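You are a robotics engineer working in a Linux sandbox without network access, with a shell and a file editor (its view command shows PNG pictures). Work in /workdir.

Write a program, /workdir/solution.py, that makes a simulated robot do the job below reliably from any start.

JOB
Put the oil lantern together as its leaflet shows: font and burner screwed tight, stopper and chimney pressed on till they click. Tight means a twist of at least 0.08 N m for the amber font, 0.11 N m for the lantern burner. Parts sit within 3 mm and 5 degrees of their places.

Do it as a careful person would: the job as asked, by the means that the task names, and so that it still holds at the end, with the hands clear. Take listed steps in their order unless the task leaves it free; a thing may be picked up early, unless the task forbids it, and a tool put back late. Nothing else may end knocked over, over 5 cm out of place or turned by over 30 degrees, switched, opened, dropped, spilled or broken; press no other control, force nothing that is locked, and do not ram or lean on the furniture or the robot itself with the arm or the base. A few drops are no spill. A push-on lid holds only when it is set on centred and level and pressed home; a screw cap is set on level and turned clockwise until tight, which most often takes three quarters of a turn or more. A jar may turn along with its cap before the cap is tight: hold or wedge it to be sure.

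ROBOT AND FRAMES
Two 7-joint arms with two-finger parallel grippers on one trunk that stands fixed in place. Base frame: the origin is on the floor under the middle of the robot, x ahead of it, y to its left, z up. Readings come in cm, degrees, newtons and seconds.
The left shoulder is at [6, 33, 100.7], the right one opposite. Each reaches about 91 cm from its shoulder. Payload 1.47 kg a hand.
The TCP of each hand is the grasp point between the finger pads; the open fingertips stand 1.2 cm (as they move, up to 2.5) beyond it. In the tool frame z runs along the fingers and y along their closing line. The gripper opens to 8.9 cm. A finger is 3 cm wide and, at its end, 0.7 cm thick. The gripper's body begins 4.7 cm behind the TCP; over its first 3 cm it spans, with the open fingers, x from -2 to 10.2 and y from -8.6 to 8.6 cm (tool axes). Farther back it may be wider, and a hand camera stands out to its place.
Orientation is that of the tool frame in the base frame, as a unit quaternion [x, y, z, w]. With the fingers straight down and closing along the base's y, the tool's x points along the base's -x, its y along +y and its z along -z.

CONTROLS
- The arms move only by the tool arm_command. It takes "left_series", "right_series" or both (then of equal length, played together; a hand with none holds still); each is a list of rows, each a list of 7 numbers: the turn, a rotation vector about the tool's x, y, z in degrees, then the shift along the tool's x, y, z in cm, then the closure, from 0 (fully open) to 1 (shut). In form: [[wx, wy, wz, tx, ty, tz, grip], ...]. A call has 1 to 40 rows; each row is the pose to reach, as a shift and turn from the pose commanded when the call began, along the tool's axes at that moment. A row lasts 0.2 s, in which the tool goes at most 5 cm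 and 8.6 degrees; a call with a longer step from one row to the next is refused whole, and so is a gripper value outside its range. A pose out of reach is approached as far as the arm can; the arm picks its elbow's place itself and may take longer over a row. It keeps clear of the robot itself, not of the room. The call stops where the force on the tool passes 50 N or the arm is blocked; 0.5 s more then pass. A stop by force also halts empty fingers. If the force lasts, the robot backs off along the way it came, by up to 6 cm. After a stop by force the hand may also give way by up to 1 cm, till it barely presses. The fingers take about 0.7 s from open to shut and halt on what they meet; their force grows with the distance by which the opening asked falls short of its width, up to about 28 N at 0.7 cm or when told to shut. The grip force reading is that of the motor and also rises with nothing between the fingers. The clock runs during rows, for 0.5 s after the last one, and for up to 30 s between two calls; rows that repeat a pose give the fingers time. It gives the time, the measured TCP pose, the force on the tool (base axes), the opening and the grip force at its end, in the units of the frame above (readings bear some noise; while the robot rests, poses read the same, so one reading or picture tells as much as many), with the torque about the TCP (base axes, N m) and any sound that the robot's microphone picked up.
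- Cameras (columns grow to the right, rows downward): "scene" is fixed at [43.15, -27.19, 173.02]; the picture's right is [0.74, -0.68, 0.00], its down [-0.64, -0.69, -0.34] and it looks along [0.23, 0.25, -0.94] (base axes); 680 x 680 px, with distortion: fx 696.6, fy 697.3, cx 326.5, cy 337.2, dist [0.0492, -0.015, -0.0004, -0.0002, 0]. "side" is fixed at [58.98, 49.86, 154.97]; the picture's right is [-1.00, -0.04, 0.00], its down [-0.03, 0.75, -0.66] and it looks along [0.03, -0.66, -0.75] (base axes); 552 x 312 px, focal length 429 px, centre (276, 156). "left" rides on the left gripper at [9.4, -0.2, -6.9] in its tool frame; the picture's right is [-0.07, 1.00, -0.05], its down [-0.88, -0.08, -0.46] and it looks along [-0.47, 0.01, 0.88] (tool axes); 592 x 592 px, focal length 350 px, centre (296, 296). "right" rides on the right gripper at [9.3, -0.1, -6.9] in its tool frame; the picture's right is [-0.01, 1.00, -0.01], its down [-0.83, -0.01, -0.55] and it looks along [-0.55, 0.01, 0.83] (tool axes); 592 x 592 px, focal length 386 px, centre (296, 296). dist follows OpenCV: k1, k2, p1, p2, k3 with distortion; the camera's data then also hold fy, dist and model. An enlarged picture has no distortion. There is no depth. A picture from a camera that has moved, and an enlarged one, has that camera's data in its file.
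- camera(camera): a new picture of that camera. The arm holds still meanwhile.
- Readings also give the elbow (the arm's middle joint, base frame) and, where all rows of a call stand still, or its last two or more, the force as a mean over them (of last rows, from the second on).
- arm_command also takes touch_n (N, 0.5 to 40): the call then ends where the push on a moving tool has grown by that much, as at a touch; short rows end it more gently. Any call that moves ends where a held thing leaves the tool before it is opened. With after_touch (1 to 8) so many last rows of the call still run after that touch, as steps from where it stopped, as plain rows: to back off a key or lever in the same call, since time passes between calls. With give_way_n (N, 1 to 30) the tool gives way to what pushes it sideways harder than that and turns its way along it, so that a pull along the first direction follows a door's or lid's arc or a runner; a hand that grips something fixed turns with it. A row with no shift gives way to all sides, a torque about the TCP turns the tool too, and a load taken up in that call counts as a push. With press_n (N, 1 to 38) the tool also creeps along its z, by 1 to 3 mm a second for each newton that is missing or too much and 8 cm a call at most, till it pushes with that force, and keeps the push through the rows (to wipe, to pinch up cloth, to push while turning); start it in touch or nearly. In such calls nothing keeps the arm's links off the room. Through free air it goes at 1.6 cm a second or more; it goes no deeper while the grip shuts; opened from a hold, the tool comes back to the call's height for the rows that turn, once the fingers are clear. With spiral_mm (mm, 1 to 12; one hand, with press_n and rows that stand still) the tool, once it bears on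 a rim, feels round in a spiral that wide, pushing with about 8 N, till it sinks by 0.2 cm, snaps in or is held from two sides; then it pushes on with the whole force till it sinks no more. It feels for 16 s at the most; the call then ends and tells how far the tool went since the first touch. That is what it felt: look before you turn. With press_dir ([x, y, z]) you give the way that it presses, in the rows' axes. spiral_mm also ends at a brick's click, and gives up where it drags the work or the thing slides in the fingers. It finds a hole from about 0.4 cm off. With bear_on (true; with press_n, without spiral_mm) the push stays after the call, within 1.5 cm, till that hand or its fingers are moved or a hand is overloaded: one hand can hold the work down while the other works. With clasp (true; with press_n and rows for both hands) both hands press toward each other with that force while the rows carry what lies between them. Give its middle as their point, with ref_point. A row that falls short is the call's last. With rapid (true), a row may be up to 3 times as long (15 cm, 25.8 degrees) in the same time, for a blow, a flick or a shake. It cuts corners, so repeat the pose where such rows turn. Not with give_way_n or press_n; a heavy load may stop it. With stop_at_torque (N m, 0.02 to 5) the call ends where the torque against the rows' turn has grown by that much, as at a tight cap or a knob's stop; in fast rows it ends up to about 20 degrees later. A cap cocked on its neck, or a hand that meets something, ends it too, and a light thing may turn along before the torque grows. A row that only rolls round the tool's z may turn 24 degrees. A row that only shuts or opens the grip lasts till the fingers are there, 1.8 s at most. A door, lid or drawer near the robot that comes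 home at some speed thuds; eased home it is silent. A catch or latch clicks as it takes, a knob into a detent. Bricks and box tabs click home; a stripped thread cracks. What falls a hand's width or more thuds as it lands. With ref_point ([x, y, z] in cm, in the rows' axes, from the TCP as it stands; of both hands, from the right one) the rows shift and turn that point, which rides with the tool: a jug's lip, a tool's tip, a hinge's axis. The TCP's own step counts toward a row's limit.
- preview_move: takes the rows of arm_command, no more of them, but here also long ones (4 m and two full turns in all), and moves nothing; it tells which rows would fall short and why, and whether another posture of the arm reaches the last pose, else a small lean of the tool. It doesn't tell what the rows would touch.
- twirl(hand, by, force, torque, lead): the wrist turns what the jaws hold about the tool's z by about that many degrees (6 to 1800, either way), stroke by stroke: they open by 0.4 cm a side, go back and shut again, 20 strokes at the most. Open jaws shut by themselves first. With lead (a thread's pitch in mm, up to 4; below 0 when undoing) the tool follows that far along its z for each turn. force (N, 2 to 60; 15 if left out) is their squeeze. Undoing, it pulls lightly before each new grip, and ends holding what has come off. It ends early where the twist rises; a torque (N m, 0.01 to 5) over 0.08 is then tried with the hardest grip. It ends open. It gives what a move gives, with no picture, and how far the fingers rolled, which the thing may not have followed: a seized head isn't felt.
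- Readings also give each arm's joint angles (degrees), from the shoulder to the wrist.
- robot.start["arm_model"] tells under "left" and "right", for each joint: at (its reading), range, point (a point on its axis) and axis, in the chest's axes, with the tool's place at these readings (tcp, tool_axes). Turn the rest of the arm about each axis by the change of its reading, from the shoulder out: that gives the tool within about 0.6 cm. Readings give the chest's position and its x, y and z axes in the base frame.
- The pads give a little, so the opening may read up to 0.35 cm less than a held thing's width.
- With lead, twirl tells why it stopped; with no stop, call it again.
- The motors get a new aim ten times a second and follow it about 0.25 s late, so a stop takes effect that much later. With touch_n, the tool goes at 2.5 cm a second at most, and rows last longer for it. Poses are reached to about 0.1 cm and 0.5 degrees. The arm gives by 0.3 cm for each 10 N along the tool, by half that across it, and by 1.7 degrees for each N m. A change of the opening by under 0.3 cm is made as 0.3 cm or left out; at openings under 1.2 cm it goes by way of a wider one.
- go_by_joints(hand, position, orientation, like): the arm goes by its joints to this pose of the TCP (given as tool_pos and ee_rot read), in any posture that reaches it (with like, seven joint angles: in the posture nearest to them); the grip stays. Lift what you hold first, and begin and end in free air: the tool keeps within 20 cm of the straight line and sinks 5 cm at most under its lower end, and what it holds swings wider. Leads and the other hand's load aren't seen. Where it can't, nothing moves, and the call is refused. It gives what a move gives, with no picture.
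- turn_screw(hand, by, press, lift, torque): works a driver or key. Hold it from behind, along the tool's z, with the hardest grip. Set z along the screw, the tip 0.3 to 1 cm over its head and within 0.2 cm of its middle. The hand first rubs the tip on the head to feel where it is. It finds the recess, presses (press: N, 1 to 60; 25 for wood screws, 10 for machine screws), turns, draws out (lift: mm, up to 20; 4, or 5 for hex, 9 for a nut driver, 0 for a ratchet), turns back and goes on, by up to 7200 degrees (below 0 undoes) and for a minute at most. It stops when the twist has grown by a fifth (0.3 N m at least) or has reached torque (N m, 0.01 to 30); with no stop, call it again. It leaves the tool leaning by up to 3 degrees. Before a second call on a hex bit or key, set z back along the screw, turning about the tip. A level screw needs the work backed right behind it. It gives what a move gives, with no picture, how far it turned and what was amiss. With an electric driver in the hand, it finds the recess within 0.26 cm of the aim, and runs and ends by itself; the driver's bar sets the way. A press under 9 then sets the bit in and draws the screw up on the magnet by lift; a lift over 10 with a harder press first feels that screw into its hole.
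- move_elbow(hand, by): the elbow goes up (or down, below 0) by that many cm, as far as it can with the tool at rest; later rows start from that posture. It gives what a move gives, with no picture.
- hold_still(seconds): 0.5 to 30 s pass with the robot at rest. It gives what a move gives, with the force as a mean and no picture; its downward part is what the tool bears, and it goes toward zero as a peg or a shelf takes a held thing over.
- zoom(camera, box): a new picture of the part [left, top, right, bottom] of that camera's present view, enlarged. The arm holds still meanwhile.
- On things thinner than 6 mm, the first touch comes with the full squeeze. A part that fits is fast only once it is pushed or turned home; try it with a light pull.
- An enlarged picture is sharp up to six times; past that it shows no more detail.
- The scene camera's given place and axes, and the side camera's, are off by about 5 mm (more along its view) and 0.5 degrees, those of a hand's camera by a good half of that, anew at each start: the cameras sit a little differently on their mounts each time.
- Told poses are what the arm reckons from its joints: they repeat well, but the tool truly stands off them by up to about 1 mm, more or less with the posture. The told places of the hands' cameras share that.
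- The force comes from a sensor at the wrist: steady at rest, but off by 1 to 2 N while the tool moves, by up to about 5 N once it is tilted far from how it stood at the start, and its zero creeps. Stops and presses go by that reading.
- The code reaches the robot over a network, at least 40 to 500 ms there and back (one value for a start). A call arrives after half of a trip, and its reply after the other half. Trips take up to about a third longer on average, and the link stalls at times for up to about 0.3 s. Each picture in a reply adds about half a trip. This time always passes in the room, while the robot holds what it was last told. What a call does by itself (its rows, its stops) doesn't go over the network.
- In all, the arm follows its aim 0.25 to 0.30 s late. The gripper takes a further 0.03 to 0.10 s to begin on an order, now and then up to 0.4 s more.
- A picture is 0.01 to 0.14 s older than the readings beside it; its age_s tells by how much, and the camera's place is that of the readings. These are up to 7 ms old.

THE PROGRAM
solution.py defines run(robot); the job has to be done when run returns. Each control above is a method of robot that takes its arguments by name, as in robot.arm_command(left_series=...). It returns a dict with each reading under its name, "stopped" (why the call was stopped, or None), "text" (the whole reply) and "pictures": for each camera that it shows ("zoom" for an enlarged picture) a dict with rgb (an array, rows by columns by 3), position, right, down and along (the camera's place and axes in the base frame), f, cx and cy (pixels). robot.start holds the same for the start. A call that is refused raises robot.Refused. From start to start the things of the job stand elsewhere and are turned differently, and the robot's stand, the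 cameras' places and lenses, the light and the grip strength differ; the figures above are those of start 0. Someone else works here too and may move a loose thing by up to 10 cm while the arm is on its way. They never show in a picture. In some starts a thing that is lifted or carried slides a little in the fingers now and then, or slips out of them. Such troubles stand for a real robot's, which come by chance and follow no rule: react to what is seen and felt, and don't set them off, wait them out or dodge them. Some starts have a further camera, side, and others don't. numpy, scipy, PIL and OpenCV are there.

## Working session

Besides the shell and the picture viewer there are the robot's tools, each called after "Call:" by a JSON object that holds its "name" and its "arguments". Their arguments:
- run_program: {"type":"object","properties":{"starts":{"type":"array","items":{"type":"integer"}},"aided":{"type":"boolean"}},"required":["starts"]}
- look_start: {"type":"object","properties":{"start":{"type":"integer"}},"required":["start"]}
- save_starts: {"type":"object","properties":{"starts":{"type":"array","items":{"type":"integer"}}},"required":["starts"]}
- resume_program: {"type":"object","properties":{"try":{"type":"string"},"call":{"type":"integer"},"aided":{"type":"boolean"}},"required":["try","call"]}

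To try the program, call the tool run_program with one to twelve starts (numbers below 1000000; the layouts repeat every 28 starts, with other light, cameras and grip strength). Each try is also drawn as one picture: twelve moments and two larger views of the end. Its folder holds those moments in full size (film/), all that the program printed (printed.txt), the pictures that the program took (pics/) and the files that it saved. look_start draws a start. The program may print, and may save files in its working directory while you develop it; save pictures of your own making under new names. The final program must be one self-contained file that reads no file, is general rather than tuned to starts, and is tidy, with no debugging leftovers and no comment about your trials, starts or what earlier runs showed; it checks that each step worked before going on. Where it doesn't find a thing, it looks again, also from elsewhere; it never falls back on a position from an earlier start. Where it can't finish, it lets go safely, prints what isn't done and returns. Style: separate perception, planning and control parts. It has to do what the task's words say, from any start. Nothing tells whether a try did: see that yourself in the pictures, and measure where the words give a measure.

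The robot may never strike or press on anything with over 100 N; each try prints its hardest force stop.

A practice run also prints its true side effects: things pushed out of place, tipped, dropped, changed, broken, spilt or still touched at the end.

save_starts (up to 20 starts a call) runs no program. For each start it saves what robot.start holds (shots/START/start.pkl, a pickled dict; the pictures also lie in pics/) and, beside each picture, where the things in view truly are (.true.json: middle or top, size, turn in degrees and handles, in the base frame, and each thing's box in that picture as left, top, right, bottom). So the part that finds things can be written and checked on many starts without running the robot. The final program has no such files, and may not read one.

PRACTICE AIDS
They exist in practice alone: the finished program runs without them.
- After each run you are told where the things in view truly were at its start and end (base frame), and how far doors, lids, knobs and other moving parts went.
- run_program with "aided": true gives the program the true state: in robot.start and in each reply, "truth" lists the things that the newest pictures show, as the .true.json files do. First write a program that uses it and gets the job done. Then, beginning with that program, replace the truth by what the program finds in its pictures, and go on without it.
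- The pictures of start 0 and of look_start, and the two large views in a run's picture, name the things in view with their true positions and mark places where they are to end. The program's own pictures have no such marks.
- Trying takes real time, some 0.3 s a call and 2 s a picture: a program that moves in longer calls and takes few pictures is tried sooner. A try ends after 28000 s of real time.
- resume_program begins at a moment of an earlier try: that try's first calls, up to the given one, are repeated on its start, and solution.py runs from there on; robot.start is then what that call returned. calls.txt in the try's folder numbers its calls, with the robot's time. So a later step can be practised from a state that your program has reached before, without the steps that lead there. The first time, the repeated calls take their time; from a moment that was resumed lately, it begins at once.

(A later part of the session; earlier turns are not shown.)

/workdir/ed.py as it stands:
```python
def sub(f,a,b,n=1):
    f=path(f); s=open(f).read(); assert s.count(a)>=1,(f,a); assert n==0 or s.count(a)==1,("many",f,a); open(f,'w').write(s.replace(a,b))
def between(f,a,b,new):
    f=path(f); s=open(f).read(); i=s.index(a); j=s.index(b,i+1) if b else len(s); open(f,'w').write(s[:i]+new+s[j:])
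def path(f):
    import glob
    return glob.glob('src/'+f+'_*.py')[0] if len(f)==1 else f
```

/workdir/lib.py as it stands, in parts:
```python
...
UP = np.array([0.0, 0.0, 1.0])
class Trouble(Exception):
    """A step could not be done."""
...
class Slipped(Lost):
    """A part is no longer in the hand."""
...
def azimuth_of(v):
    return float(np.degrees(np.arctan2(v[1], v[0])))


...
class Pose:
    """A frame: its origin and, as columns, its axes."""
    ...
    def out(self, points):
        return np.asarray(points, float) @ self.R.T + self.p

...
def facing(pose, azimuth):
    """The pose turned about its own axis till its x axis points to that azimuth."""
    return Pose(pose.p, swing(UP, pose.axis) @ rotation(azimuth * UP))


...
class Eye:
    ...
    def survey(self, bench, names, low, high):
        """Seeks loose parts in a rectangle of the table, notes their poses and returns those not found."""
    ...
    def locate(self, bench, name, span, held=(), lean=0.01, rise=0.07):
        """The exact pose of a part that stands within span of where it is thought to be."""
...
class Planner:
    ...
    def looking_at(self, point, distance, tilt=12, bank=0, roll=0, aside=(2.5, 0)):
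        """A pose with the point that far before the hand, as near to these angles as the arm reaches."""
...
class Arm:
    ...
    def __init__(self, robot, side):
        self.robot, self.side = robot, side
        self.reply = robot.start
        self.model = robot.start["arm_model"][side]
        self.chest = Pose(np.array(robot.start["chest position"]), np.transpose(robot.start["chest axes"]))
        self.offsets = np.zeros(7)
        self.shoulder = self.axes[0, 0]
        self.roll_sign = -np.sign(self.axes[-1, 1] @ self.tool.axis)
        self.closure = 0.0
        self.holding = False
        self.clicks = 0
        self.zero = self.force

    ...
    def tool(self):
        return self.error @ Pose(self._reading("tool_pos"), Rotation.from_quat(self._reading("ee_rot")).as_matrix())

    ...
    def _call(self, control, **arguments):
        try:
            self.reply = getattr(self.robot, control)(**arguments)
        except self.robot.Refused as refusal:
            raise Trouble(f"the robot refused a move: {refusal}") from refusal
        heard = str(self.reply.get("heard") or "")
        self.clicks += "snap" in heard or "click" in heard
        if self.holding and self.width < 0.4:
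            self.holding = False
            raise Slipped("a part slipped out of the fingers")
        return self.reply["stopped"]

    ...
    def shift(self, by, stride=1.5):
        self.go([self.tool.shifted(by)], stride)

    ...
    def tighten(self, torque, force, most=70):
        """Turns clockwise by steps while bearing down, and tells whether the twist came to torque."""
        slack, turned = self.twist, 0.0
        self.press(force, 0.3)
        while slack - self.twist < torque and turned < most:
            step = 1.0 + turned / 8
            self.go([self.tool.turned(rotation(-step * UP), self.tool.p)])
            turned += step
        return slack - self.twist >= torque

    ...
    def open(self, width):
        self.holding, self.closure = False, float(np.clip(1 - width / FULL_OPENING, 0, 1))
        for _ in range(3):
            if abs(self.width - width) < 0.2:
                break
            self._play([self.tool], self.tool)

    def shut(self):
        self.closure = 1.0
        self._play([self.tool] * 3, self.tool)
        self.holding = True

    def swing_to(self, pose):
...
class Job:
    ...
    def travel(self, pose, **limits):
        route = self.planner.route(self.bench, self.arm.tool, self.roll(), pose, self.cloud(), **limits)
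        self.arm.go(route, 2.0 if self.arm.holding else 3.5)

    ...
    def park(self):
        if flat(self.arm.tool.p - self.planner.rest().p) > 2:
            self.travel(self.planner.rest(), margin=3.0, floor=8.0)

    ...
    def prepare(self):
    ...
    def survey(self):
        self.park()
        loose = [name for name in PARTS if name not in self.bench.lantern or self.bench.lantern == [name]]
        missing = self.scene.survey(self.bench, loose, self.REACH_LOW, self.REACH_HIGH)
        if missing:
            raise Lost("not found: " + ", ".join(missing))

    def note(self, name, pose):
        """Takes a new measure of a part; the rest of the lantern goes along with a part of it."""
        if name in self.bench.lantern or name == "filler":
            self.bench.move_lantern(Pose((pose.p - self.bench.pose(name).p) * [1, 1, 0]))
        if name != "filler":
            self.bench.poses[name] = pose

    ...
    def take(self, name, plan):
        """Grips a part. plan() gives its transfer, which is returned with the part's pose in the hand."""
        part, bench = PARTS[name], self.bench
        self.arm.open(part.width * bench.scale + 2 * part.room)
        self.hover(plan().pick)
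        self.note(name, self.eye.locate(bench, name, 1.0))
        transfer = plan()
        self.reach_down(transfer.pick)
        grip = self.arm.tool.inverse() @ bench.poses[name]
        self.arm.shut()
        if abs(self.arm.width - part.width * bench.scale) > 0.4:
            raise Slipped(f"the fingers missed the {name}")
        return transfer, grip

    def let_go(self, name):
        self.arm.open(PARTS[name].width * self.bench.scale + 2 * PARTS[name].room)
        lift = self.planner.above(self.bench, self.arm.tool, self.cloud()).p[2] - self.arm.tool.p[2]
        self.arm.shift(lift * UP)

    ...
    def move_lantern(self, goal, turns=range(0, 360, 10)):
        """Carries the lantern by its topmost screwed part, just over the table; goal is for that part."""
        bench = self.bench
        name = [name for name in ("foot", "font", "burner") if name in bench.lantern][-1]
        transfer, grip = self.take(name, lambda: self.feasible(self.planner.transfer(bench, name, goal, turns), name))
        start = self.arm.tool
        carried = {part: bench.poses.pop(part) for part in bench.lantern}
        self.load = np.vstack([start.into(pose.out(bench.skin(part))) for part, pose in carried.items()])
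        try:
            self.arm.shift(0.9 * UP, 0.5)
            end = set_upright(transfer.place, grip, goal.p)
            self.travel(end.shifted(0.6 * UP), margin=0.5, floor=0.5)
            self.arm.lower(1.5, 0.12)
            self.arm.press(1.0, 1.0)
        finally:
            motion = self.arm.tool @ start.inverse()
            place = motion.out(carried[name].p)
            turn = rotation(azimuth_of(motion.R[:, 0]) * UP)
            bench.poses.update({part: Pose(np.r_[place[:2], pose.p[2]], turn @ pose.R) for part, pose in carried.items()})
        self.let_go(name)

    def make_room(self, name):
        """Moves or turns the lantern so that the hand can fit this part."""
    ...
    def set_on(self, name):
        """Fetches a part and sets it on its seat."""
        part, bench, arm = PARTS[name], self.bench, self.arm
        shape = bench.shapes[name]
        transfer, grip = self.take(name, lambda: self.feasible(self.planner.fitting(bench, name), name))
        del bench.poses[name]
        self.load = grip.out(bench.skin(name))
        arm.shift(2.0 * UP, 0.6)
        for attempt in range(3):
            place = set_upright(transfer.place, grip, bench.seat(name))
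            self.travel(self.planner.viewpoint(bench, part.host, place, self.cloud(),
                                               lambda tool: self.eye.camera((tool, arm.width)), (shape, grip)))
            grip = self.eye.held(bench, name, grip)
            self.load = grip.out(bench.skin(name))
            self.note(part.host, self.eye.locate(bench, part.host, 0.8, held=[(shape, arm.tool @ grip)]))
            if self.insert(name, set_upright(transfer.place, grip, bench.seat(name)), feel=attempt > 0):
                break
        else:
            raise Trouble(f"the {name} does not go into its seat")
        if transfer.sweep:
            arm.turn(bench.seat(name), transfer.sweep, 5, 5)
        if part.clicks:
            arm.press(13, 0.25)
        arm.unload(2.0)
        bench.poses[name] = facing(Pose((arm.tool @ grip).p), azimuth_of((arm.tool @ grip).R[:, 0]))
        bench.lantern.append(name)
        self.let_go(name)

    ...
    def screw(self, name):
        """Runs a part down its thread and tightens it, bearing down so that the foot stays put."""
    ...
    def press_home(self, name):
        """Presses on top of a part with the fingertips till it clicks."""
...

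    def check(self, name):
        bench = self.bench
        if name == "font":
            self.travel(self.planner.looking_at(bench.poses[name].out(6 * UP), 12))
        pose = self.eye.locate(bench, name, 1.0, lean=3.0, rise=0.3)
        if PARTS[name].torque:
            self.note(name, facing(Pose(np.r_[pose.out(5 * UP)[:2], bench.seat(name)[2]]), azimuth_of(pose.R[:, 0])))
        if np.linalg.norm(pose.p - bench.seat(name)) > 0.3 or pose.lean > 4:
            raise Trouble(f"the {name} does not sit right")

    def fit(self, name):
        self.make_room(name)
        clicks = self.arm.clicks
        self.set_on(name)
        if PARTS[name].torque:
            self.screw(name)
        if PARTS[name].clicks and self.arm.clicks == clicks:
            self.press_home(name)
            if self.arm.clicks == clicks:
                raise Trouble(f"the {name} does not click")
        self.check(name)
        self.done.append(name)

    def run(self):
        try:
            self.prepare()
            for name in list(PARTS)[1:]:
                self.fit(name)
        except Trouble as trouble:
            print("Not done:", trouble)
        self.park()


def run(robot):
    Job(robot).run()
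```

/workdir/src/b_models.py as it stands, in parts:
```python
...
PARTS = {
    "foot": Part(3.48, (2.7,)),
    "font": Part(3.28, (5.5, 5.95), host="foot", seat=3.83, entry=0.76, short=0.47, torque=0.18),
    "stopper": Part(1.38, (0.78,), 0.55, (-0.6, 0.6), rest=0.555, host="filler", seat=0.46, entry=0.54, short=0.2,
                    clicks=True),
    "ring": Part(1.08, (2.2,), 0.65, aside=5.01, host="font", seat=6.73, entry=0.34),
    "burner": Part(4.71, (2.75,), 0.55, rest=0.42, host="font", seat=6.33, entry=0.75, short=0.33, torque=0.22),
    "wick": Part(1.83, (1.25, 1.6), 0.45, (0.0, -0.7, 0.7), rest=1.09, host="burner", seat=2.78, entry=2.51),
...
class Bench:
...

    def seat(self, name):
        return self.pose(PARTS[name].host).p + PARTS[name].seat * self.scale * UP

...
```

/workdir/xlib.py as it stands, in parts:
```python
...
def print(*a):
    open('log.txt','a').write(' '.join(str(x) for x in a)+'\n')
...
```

```bash
cd /workdir && awk '/> screw/,/> check/' runs/019_start19/log.txt | grep -E 'twirl|tighten|shut|press|unload|TRUE' | cut -c1-200 | head -60
```

```text
      TRUE amber font [71.0, -19.3, 80.9] tilt 0 z [77.2, 84.5]
    #81 213.90 screw/twirl  [ 71.06 -19.42  85.93] F [-0.4 -0.   0.2] M 0.00 w 4.95 j7 -77 fingers rolled: 800.0 strokes: 6
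    #87 251.10 screw/twirl  [ 71.07 -19.41  85.77] F [-0.  -0.   0.1] M 0.00 w 5.13 j7 0 fingers rolled: 223.0 strokes: 4 stopped: the twist at the wrist rose to the torque asked for
    #89 253.90 screw/shut 3 [ 71.06 -19.37  85.77] F [-0.3  0.5  0.1] M 0.01 w 3.36 j7 -1 
    #90 255.20 press/shift 3 [ 71.06 -19.37  85.77] F [-2.5  0.2  4. ] M 0.02 w 3.36 j7 -1 
    #91 256.40 press/shift 3 [ 71.06 -19.37  85.77] F [-4.8 -0.3  8. ] M 0.00 w 3.36 j7 -1 
    #92 257.70 press/shift 3 [ 71.05 -19.38  85.77] F [-2.1 -0.1 10.7] M 0.00 w 3.36 j7 -1 
    #93 259.00 press/shift 3 [ 71.05 -19.38  85.77] F [-2.7 -0.3 12. ] M -0.01 w 3.36 j7 -1 
    #94 260.30 press/shift 3 [ 71.04 -19.38  85.77] F [-0.6  0.1 11.1] M -0.01 w 3.36 j7 -1 
    #95 261.60 screw/tighten 3 [ 71.03 -19.38  85.77] F [-0.6 -0.1 11.3] M 0.14 w 3.36 j7 -2 
    #96 262.90 screw/tighten 3 [ 71.05 -19.37  85.75] F [-0.4 -0.5 11.3] M 0.14 w 3.36 j7 -3 
    #97 264.10 screw/tighten 3 [ 71.05 -19.38  85.74] F [ 0.1  0.  11.2] M 0.12 w 3.33 j7 -4 
    #98 265.50 screw/tighten 3 [ 71.05 -19.38  85.72] F [-0.6 -0.5 11.3] M 0.10 w 3.33 j7 -5 
    #99 266.80 screw/tighten 3 [ 71.06 -19.38  85.7 ] F [ 0.6 -0.2  9.7] M 0.01 w 3.27 j7 -7 
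    #100 268.10 screw/tighten 3 [ 71.05 -19.37  85.68] F [ 0.2 -0.2  9.8] M 0.05 w 3.24 j7 -8 
    #101 269.40 screw/tighten 3 [ 71.02 -19.37  85.69] F [-0.5 -1.1 10. ] M 0.09 w 3.21 j7 -11 
    #102 271.50 screw/tighten 7 [ 71.01 -19.38  85.69] F [-2.7 -0.4 10.6] M 0.14 w 3.21 j7 -12 
    #103 273.60 screw/tighten 7 [ 71.01 -19.38  85.69] F [-2.6 -1.3 10.4] M 0.48 w 3.21 j7 -14 
    #104 275.60 screw/tighten 7 [ 71.02 -19.31  85.69] F [-1.  -0.7 10.1] M 0.50 w 3.21 j7 -17 
    #105 277.70 screw/tighten 7 [ 70.96 -19.24  85.69] F [-2.5 -0.4 10.7] M 0.59 w 3.21 j7 -20 
    #106 279.80 screw/tighten 7 [ 71.01 -19.18  85.68] F [ 0.8  0.9 10. ] M 0.48 w 3.21 j7 -23 
    #107 281.90 screw/tighten 7 [ 71.01 -19.19  85.68] F [0.3 0.5 9.8] M 0.53 w 3.21 j7 -27 
    #108 284.00 screw/tighten 7 [ 71.   -19.16  85.68] F [0.1 0.9 9.9] M 0.54 w 3.21 j7 -32 
    #109 286.10 screw/tighten 7 [ 71.   -19.15  85.68] F [-1.7  0.7 10.6] M 0.51 w 3.21 j7 -36 
    #110 288.10 screw/tighten 7 [ 71.   -19.13  85.68] F [0.  1.4 9.8] M 0.56 w 3.21 j7 -42 
    #111 290.20 screw/tighten 7 [ 70.98 -19.09  85.7 ] F [-3.1  0.8 10.6] M 0.38 w 3.24 j7 -48 
    #112 292.30 screw/tighten 7 [ 70.99 -19.1   85.69] F [0.2 1.5 9.6] M 0.55 w 3.24 j7 -55 
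    #113 294.60 screw/tighten 8 [ 70.99 -19.09  85.68] F [0.2 1.2 9.4] M 0.49 w 3.27 j7 -62 
    #114 296.90 screw/tighten 8 [ 71.01 -19.09  85.66] F [-0.5  1.4  9.5] M 0.55 w 3.27 j7 -71 
    #115 299.00 unload/shift 7 [ 70.99 -19.09  85.66] F [3.  2.3 2.8] M 0.28 w 3.27 j7 -72 
    #116 300.20 unload/shift 3 [ 71.   -19.09  85.66] F [2.1 1.8 1.6] M 0.30 w 3.27 j7 -72 
    #117 301.60 unload/shift 3 [ 71.   -19.08  85.67] F [-0.6  1.5  2.8] M 0.14 w 3.27 j7 -72 
    #118 302.80 unload/shift 3 [ 71.01 -19.08  85.67] F [1.2 2.1 0.5] M 0.17 w 3.27 j7 -72 
    #119 304.10 unload/shift 3 [ 71.01 -19.07  85.67] F [1.3 0.9 0.2] M 0.19 w 3.27 j7 -72 
    #120 306.10 unload/shift 3 [ 70.98 -19.07  85.67] F [1.5 0.2 0.2] M 0.05 w 3.27 j7 -72 
    #121 307.40 unload/shift 3 [ 70.96 -19.08  85.67] F [ 2.2  0.1 -0. ] M 0.07 w 3.27 j7 -72 
    #122 308.70 unload/shift 3 [ 70.99 -19.06  85.69] F [-0.3 -0.2  0.4] M 0.03 w 3.27 j7 -73 
    #130 335.30 screw/twirl  [ 70.9  -19.09  85.79] F [ 0.1 -0.1 -0.2] M 0.00 w 5.19 j7 -2 fingers rolled: 0.0 strokes: 2 stopped: the twist at the wrist rose to the torque asked for
    #132 338.30 screw/shut 3 [ 70.9  -19.09  85.79] F [ 0.   0.1 -0. ] M 0.00 w 3.45 j7 -1 
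    #133 339.60 press/shift 3 [ 70.9  -19.09  85.79] F [-2.1 -0.5  4.2] M -0.01 w 3.45 j7 -1 
    #134 340.90 press/shift 3 [ 70.9  -19.09  85.78] F [-4.7 -1.1  8.4] M 0.01 w 3.45 j7 -1 
    #135 342.20 press/shift 3 [ 70.88 -19.1   85.78] F [-2.1 -0.8 10.2] M 0.03 w 3.45 j7 -1 
    #136 343.50 press/shift 3 [ 70.88 -19.1   85.78] F [-2.9 -1.  11.7] M 0.03 w 3.45 j7 -1 
    #137 344.80 press/shift 3 [ 70.87 -19.1   85.78] F [ 0.3  0.6 10.6] M 0.01 w 3.45 j7 -1 
    #138 346.10 press/shift 3 [ 70.87 -19.1   85.78] F [-0.5  0.5 11.9] M 0.03 w 3.45 j7 -1 
    #139 347.30 screw/tighten 3 [ 70.87 -19.1   85.78] F [-1.  -0.3 11.9] M 0.14 w 3.45 j7 -1 
    #140 348.60 screw/tighten 3 [ 70.85 -19.09  85.77] F [-0.8  0.2 11.9] M 0.15 w 3.45 j7 -2 
    #141 350.00 screw/tighten 3 [ 70.86 -19.09  85.77] F [-0.6  0.2 12.2] M 0.19 w 3.45 j7 -3 
    #142 351.30 screw/tighten 3 [ 70.85 -19.09  85.75] F [-0.7 -0.4 11.9] M 0.40 w 3.45 j7 -4 
    #143 352.70 screw/tighten 3 [ 70.86 -19.09  85.73] F [-0.2 -0.3 11.5] M 0.40 w 3.45 j7 -5 
    #144 354.00 screw/tighten 3 [ 70.87 -19.1   85.71] F [-0.8  0.1 11.3] M 0.35 w 3.45 j7 -8 
    #145 355.20 screw/tighten 3 [ 70.86 -19.1   85.68] F [ 0.2  0.6 10.3] M 0.34 w 3.45 j7 -9 
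    #146 357.30 screw/tighten 7 [ 70.85 -19.09  85.64] F [-0.3  0.5 10.8] M 0.28 w 3.45 j7 -12 
    #147 359.40 screw/tighten 7 [ 70.84 -19.08  85.6 ] F [0.5 0.6 9.1] M 0.20 w 3.39 j7 -14 
    #148 361.40 screw/tighten 7 [ 70.83 -19.08  85.57] F [1.  0.2 9.3] M 0.22 w 3.39 j7 -17 
    #149 363.50 screw/tighten 7 [ 70.81 -19.07  85.55] F [-2.2  0.2 10. ] M 0.20 w 3.36 j7 -20 
    #150 365.60 screw/tighten 7 [ 70.81 -19.07  85.56] F [-0.1  0.3  9.2] M 0.15 w 3.33 j7 -23 
    #151 367.80 screw/tighten 7 [ 70.83 -19.05  85.64] F [0.4 0.6 9.6] M -0.02 w 3.21 j7 -28 
    #152 369.90 screw/tighten 7 [ 70.83 -19.04  85.69] F [-0.3 -0.1 11.2] M 0.55 w 3.21 j7 -31 
    #153 371.90 screw/tighten 7 [ 70.83 -18.98  85.67] F [ 0.3  1.  10.8] M 0.51 w 3.21 j7 -36 
```

```bash
cd /workdir && python3 - <<'EOF'
from ed import *
sub('g','slack - self.twist','self.twist - slack',0)
sub('b','torque=0.18','torque=0.16'); sub('b','torque=0.22','torque=0.2')
EOF
./build; cat > sl <<'EOF'
#!/bin/bash
cd /workdir; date; ./sm $(ls runs | tail -1 | cut -c1-3) "$1"
EOF
chmod +x sl
```

```text
(no output)
```

Call:
{"name": "run_program", "arguments": {"starts": [0,19], "aided": true}}

```text
start 0: the program ran to its end; ended at 564 s after 233 calls; force stops 0; side effects: oil burner is still touched; picture: runs/020_start0/film.png
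truly, at the start (base frame, cm): lantern foot middle [73.2, -10.7, 76.0], turned -137.0 degrees; shade ring middle [56.2, -11.7, 75.6], turned -106.0 degrees; round wick middle [59.4, 1.4, 75.9], turned -154.0 degrees; flame spreader middle [62.4, -1.5, 75.4], turned 145.0 degrees; opal shade middle [71.5, -25.7, 77.9], turned -116.0 degrees; amber font middle [79.2, 3.9, 77.3], turned 104.0 degrees; filler stopper middle [56.8, 11.8, 75.0], turned -60.0 degrees; lantern burner middle [58.5, 6.8, 76.8], turned -67.0 degrees; glass chimney middle [58.5, -28.6, 80.2], turned -174.0 degrees; burner holder middle [59.6, 5.1, 74.3], turned -67.0 degrees; red peg light middle [58.6, 23.8, 75.7], turned -169.0 degrees; yellow peg light middle [58.0, 26.9, 75.7], turned -169.0 degrees; blue peg light middle [62.1, 24.4, 75.7], turned -169.0 degrees; red peg light middle [57.5, 30.0, 75.7], turned -169.0 degrees; red peg light middle [61.5, 27.6, 75.7], turned -169.0 degrees; blue peg light middle [56.9, 33.2, 75.7], turned -169.0 degrees
truly, at the end (base frame, cm): lantern foot middle [29.2, -42.3, 94.0], turned 141.0 degrees; shade ring middle [29.2, -42.4, 104.1], turned -164.0 degrees; round wick middle [59.4, 1.4, 75.9], turned -154.0 degrees; flame spreader middle [62.4, -1.5, 75.4], turned 145.0 degrees; opal shade middle [71.5, -25.7, 77.9], turned -116.0 degrees; amber font middle [29.2, -42.3, 99.1], turned 18.0 degrees; filler stopper middle [32.1, -41.4, 101.6], turned -94.0 degrees; lantern burner middle [29.1, -42.0, 104.4], turned -165.0 degrees; glass chimney middle [58.5, -28.6, 80.2], turned -174.0 degrees; yellow peg light middle [56.3, 36.3, 75.7], turned -169.0 degrees; blue peg light middle [56.9, 33.2, 75.7], turned -169.0 degrees
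Not done: the arm was stopped: stopped in row 14 (right hand): the held thing left the tool; the commanded pose is now the measured one

start 19: the program ran to its end; ended at 822 s after 359 calls; force stops 0; side effects: none; picture: runs/020_start19/film.png
truly, at the start (base frame, cm): lantern foot middle [75.9, -15.7, 75.5], turned -116.0 degrees; shade ring middle [61.6, -11.8, 75.1], turned -102.0 degrees; round wick middle [63.3, 5.6, 75.4], turned -100.0 degrees; flame spreader middle [64.8, 2.9, 74.9], turned -88.0 degrees; opal shade middle [68.6, -31.5, 77.5], turned -90.0 degrees; amber font middle [75.3, 3.1, 76.8], turned 177.0 degrees; filler stopper middle [55.1, 14.1, 74.5], turned 32.0 degrees; lantern burner middle [58.4, 9.7, 76.3], turned -49.0 degrees; glass chimney middle [56.6, -25.9, 79.9], turned 175.0 degrees; burner holder middle [60.0, 8.5, 73.7], turned -49.0 degrees; red peg light middle [62.5, 17.7, 75.3], turned -174.0 degrees; yellow peg light middle [62.1, 21.0, 75.3], turned -174.0 degrees; red peg light middle [61.8, 24.4, 75.3], turned -174.0 degrees; blue peg light middle [66.2, 18.1, 75.3], turned -174.0 degrees
truly, at the end (base frame, cm): lantern foot middle [64.2, -14.9, 75.5], turned 160.0 degrees; shade ring middle [64.3, -14.9, 86.0], turned -120.0 degrees; round wick middle [64.2, -14.9, 87.6], turned 172.0 degrees; flame spreader middle [64.3, -14.8, 89.1], turned -105.0 degrees; opal shade middle [64.3, -14.9, 91.3], turned -77.0 degrees; amber font middle [64.2, -14.9, 80.8], turned 30.0 degrees; filler stopper middle [66.9, -13.3, 83.4], turned -12.0 degrees; lantern burner middle [64.0, -14.5, 86.3], turned -141.0 degrees; glass chimney middle [64.2, -14.9, 93.1], turned 178.0 degrees
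Not done: the shade does not sit right
```

```bash
cd /workdir && ./sl 'HELD|INSERT|!!|END|heard'
```

```text
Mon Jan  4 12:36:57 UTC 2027
== 020_start0
  HELD font [-0.02  0.01  0.02] [-0.12  0.26 -0.07]
  INSERT font True left [-0.08 -0.04  0.05] F [-0.74 -2.1  -0.88]
  HELD stopper [ 0.05  0.05 -0.01] [ 0.38 -0.27 -0.  ]
  INSERT stopper True left [0.02 0.14 0.1 ] F [-1.49  1.14  4.44]
    #144 328.00 press/shift 3 [69.01 -8.75 86.78] F [-3.7 -1.  18.4] M 0.01 w 0.00 j7 -3 heard: snap
  HELD ring [-0.12  0.04  0.02] [-0.2   0.35  0.  ]
  INSERT ring True left [0.01 0.02 0.03] F [-0.81 -0.17  2.54]
  HELD burner [0.07 0.03 0.52] [-0.14  0.64  0.  ]
  INSERT burner True left [ 0.02 -0.    0.04] F [ 0.53 -0.3   0.7 ]
!! move_lantern Trouble the arm was stopped: stopped in row 14 (right hand): the held thing left the tool; the commanded pose is now the measured one
END done ['font', 'stopper', 'ring', 'burner'] cpu 18.42
== 020_start19
  HELD font [ 0.08 -0.04  0.03] [-0.08  0.21 -0.03]
  INSERT font True left [-0.04 -0.02  0.05] F [ 0.11 -1.55 -1.01]
  HELD stopper [ 0.03 -0.02  0.3 ] [0.34 0.25 0.  ]
  INSERT stopper True left [0.06 0.05 0.02] F [-0.84 -0.16  5.58]
    #162 377.10 press/shift 3 [ 73.98 -17.15  86.57] F [-2.5 -0.8 13.5] M -0.01 w 0.00 j7 -3 heard: snap
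  HELD ring [-0.09  0.04  0.08] [ 0.58  0.05 -0.  ]
  INSERT ring True left [0.01 0.02 0.07] F [-0.05  0.36  0.61]
  HELD burner [0.04 0.03 0.04] [ 0.11  0.01 -0.  ]
  INSERT burner True left [0.01 0.   0.03] F [-0.58 -0.69 -0.25]
  HELD wick [ 0.01 -0.02  0.01] [-0.52 -0.05  0.  ]
  INSERT wick True left [0.01 0.02 0.04] F [-0.05  0.05  0.04]
  HELD spreader [-0.08  0.    0.01] [-1.24 -0.04  0.  ]
  INSERT spreader True left [ 0.01  0.   -0.01] F [-0.08  0.25  2.01]
  HELD chimney [-0.06  0.01 -0.  ] [-0.03 -0.12  0.  ]
  INSERT chimney True left [ 0.03 -0.01  0.05] F [-0.17 -0.17  0.95]
    #329 759.40 press/shift 3 [ 64.31 -14.87 102.3 ] F [-2.6 -0.5 17.8] M -0.02 w 2.07 j7 1 heard: snap
  HELD shade [-0.    0.02  0.04] [-0.05  0.09 -0.  ]
  INSERT shade True left [ 0.06  0.02 -0.01] F [ 0.02 -0.32  1.85]
!! check Trouble the shade does not sit right
END done ['font', 'stopper', 'ring', 'burner', 'wick', 'spreader', 'chimney'] cpu 20.98
```

```bash
cd /workdir && awk '/> insert shade/,/END/' runs/020_start19/log.txt | cut -c1-170; echo; awk '/> check burner/,/END/' runs/020_start0/log.txt | cut -c1-200 | grep -v -E 'TRUE (shade|amber|filler)' | tail -32
```

```text
> insert shade [ 64.27 -14.96  96.53]
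      TRUE opal shade [64.2, -14.9, 92.6] tilt 0 z [88.2, 96.9]
    #350 800.00 insert/travel 16 [ 64.27 -15.01  97.76] F [-0.1 -0.3 -1.7] M -0.01 w 5.52 j7 -6 
    #351 802.30 insert/settle 8 [ 64.23 -14.87  97.73] F [-0.2 -0.  -1.7] M -0.02 w 5.52 j7 -6 
    #352 804.60 insert/settle 8 [ 64.23 -15.01  97.72] F [-0.1 -0.  -2. ] M -0.02 w 5.52 j7 -6 
    #353 806.90 insert/settle 8 [ 64.29 -14.96  97.71] F [-0.3 -0.  -1.9] M -0.02 w 5.52 j7 -6 
      TRUE opal shade [64.3, -14.9, 91.3] tilt 0 z [87.0, 95.7]
    #354 812.20 insert/lower 22 [ 64.33 -14.93  96.52] F [-0.1 -0.3  2.8] M -0.02 w 5.52 j7 -6 stopped in row 22 (right hand): the force on the tool changed by as much as
    #355 813.30 lower/wait  [ 64.33 -14.93  96.52] F [ 0.  -0.3  1.8] M -0.01 w 5.52 j7 -6 
  INSERT shade True left [ 0.06  0.02 -0.01] F [ 0.02 -0.32  1.85]
    #356 814.40 let_go/open 1 [ 64.33 -14.93  96.53] F [ 0.1 -0.3  1.8] M -0.02 w 7.05 j7 -6 
    #357 817.30 let_go/shift 11 [ 64.32 -14.94 103.39] F [-0.1  0.   1.7] M -0.03 w 7.05 j7 -6 
> check shade
  fit[67] locate shade share 0.64 [ 64.77 -14.87  86.99] d [ 0.44  0.06 -0.01] lean 2.55
!! check Trouble the shade does not sit right
    #359 822.30 park/travel 20 [ 28.01 -42.03 108.16] F [ 0.1 -0.2  1.7] M -0.01 w 7.05 j7 2 
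END done ['font', 'stopper', 'ring', 'burner', 'wick', 'spreader', 'chimney'] cpu 20.98

> check burner
  fit[48] locate burner share 0.90 [ 68.7  -12.06  83.75] d [-0.04 -0.03  0.03] lean 0.06
> fit wick
> move_lantern [ 60.96 -14.31  83.8 ]
> take burner
  plan burner cost 8.04 tilt 0 roll 55 -4 slack 4.97 12.81 sweep 0
    #225 542.70 hover/travel 15 [ 68.73 -12.    92.66] F [-0.1  0.  -0.3] M 0.00 w 5.76 j7 50 
  fit[49] locate burner share 0.94 [ 68.71 -12.05  83.74] d [ 0.    0.   -0.06] lean 0.00
  plan burner cost 11.66 tilt 0 roll 55 -4 slack 4.97 12.81 sweep 0
> reach_down [ 68.71 -12.05  88.78]
    #227 545.00 reach_down/travel 7 [ 68.68 -12.04  90.6 ] F [-0.3 -0.1 -0. ] M 0.01 w 5.76 j7 50 
    #228 547.00 reach_down/lower 7 [ 68.69 -12.09  88.75] F [-0.3  0.1 -0.2] M 0.01 w 5.76 j7 50 
    #229 548.40 take/shut 3 [ 68.72 -12.09  88.78] F [ 0.2 -0.1  0. ] M 0.00 w 4.68 j7 50 
      TRUE lantern foot [68.8, -12.2, 77.0] tilt 0 z [74.7, 79.3]
      TRUE lantern burner [68.4, -12.2, 87.4] tilt 0 z [84.7, 90.0]
    #230 551.40 move_lantern/shift 8 [ 68.7  -12.09  89.73] F [-0.  -0.1 -8.9] M 0.00 w 4.68 j7 50 
      TRUE lantern foot [62.4, -14.2, 76.0] tilt 0 z [73.7, 78.3]
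      TRUE lantern burner [62.2, -13.9, 86.4] tilt 0 z [83.8, 89.1]
    #231 554.90 move_lantern/travel 15 [ 61.2  -14.35  90.02] F [-2.6  0.5  0. ] M 0.04 w 1.15 j7 -6 stopped in row 14 (right hand): the held thing left the tool; the commanded pose is now the measure
    #232 556.00 travel/wait  [ 61.2  -14.35  90.01] F [-2.7  0.6  0.2] M 0.02 w 1.15 j7 -6 
!! move_lantern Trouble the arm was stopped: stopped in row 14 (right hand): the held thing left the tool; the commanded pose is now the measured one
      TRUE lantern foot [29.2, -42.3, 94.0] tilt 0 z [91.6, 96.3]
      TRUE lantern burner [29.1, -42.0, 104.4] tilt 0 z [101.7, 107.1]
    #233 564.00 park/travel 37 [ 28.05 -42.11 107.95] F [-0.2 -0.  -8.7] M 0.01 w 1.15 j7 1 
END done ['font', 'stopper', 'ring', 'burner'] cpu 18.42
```

View /workdir/runs/020_start19/film.png

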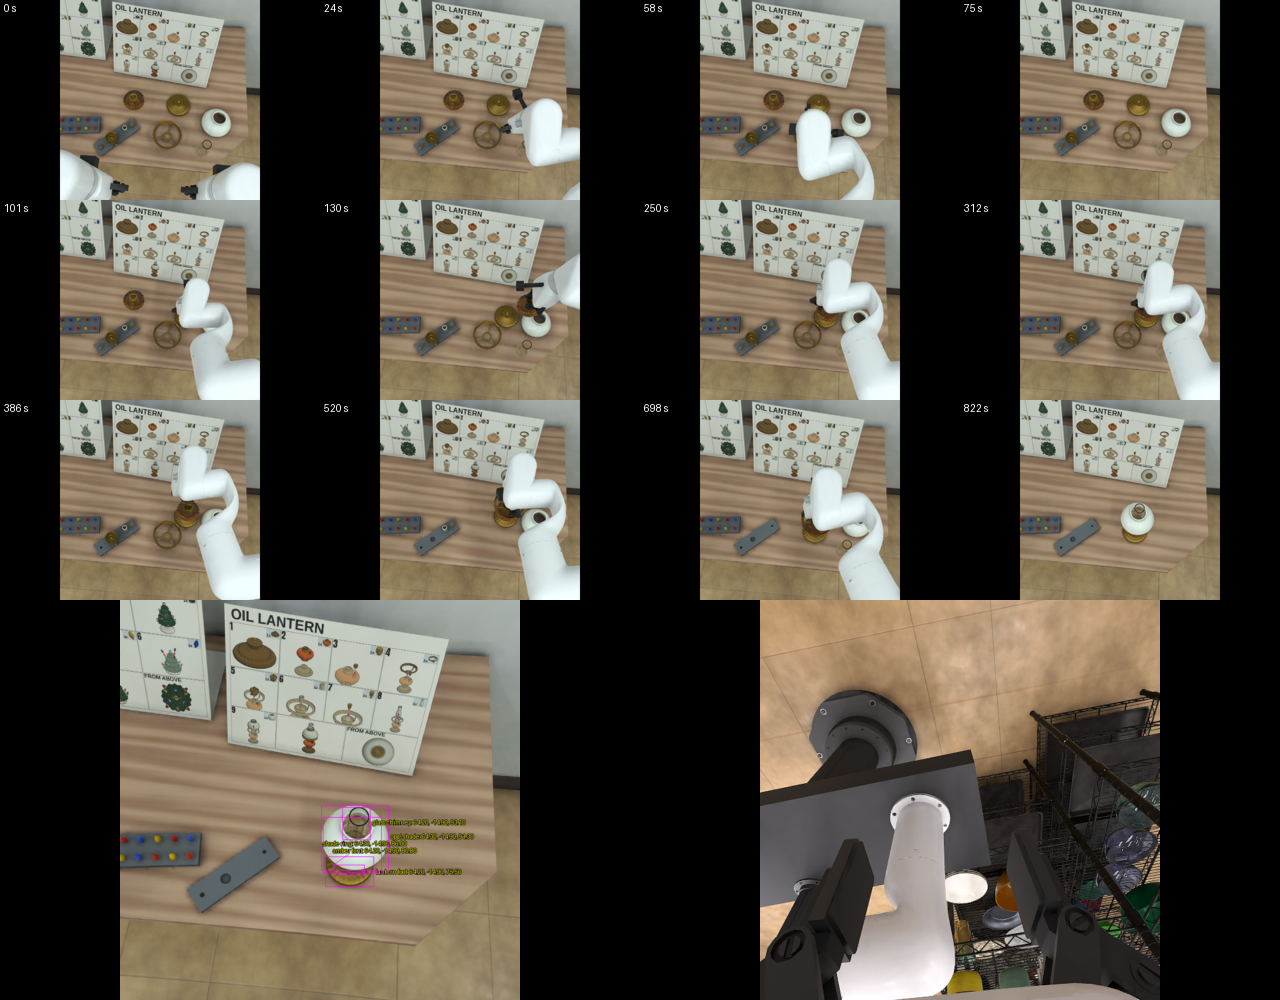

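```bash
cd /workdir
python3 - <<'EOF'
from ed import *
sub('g','''        if self.holding and self.width < 0.4:
            self.holding = False
''','''        if self.holding and (self.width < 0.7 * self.holding or "left the tool" in str(self.reply["stopped"])):
            self.holding = 0.0
''')
sub('g','''        self.holding = True
''','''        self.holding = self.width
''')
sub('g','self.holding = False','self.holding = 0.0',0)
sub('g','self.holding, self.closure = False,','self.holding, self.closure = 0.0,')
sub('b','''    def seat(self, name):''','''    def topmost(self, *names):
        return [name for name in self.lantern if name in names][-1]

    def seat(self, name):''')
sub('h','name = [name for name in ("foot", "font", "burner") if name in bench.lantern][-1]','name = bench.topmost("foot", "font", "burner")')
between('h','    def check(','def run(robot)','''    def check(self, name):
        bench = self.bench
        if name == "font":
            self.travel(self.planner.looking_at(bench.poses[name].out(6 * UP), 12))
        pose = self.eye.locate(bench, name, 1.0, lean=2.0, rise=0.3)
        rims = bench.shapes[name].rims[:, 1].mean() * UP
        error = pose.out(rims) - rims - bench.seat(name)
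        if PARTS[name].torque:
            self.note(name, facing(Pose(bench.seat(name) + error * [1, 1, 0]), azimuth_of(pose.R[:, 0])))
            error = error * UP
        if np.linalg.norm(error) > 0.3 or pose.lean > 5:
            raise Trouble(f"the {name} does not sit right")

    def fit(self, name):
        clicks = self.arm.clicks
        if name not in self.bench.lantern:
            self.make_room(name)
            self.set_on(name)
        if PARTS[name].torque:
            self.screw(name)
        if PARTS[name].clicks and self.arm.clicks == clicks:
            self.press_home(name)
            if self.arm.clicks == clicks:
                raise Trouble(f"the {name} does not click")
        self.check(name)
        self.done.append(name)

    def recover(self):
        if self.arm.holding:
            raise Trouble("still holding")
        if self.arm.closure == 1:
            self.let_go(self.taken)
        self.arm.shift(max(0.0, self.bench.level + 20 - self.arm.tool.p[2]) * UP)
        self.survey()

    def run(self):
        try:
            self.prepare()
            for name in list(PARTS)[1:]:
                for attempt in range(4):
                    try:
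                        self.fit(name)
                        break
                    except Lost:
                        self.recover()
        except Trouble as trouble:
            print("Not done:", trouble)
        if not self.arm.holding:
            self.park()


''')
sub('h','''        self.arm.shut()
        if abs''','''        self.taken = name
        self.arm.shut()
        if abs''')
sub('h','''            raise Slipped(f"the fingers missed''','''            self.arm.holding = 0.0
            raise Slipped(f"the fingers missed''')
sub('h','''        del bench.poses[name]
''','''        bench.poses.pop(name)
''')
EOF
./build
```

```text
(no output)
```

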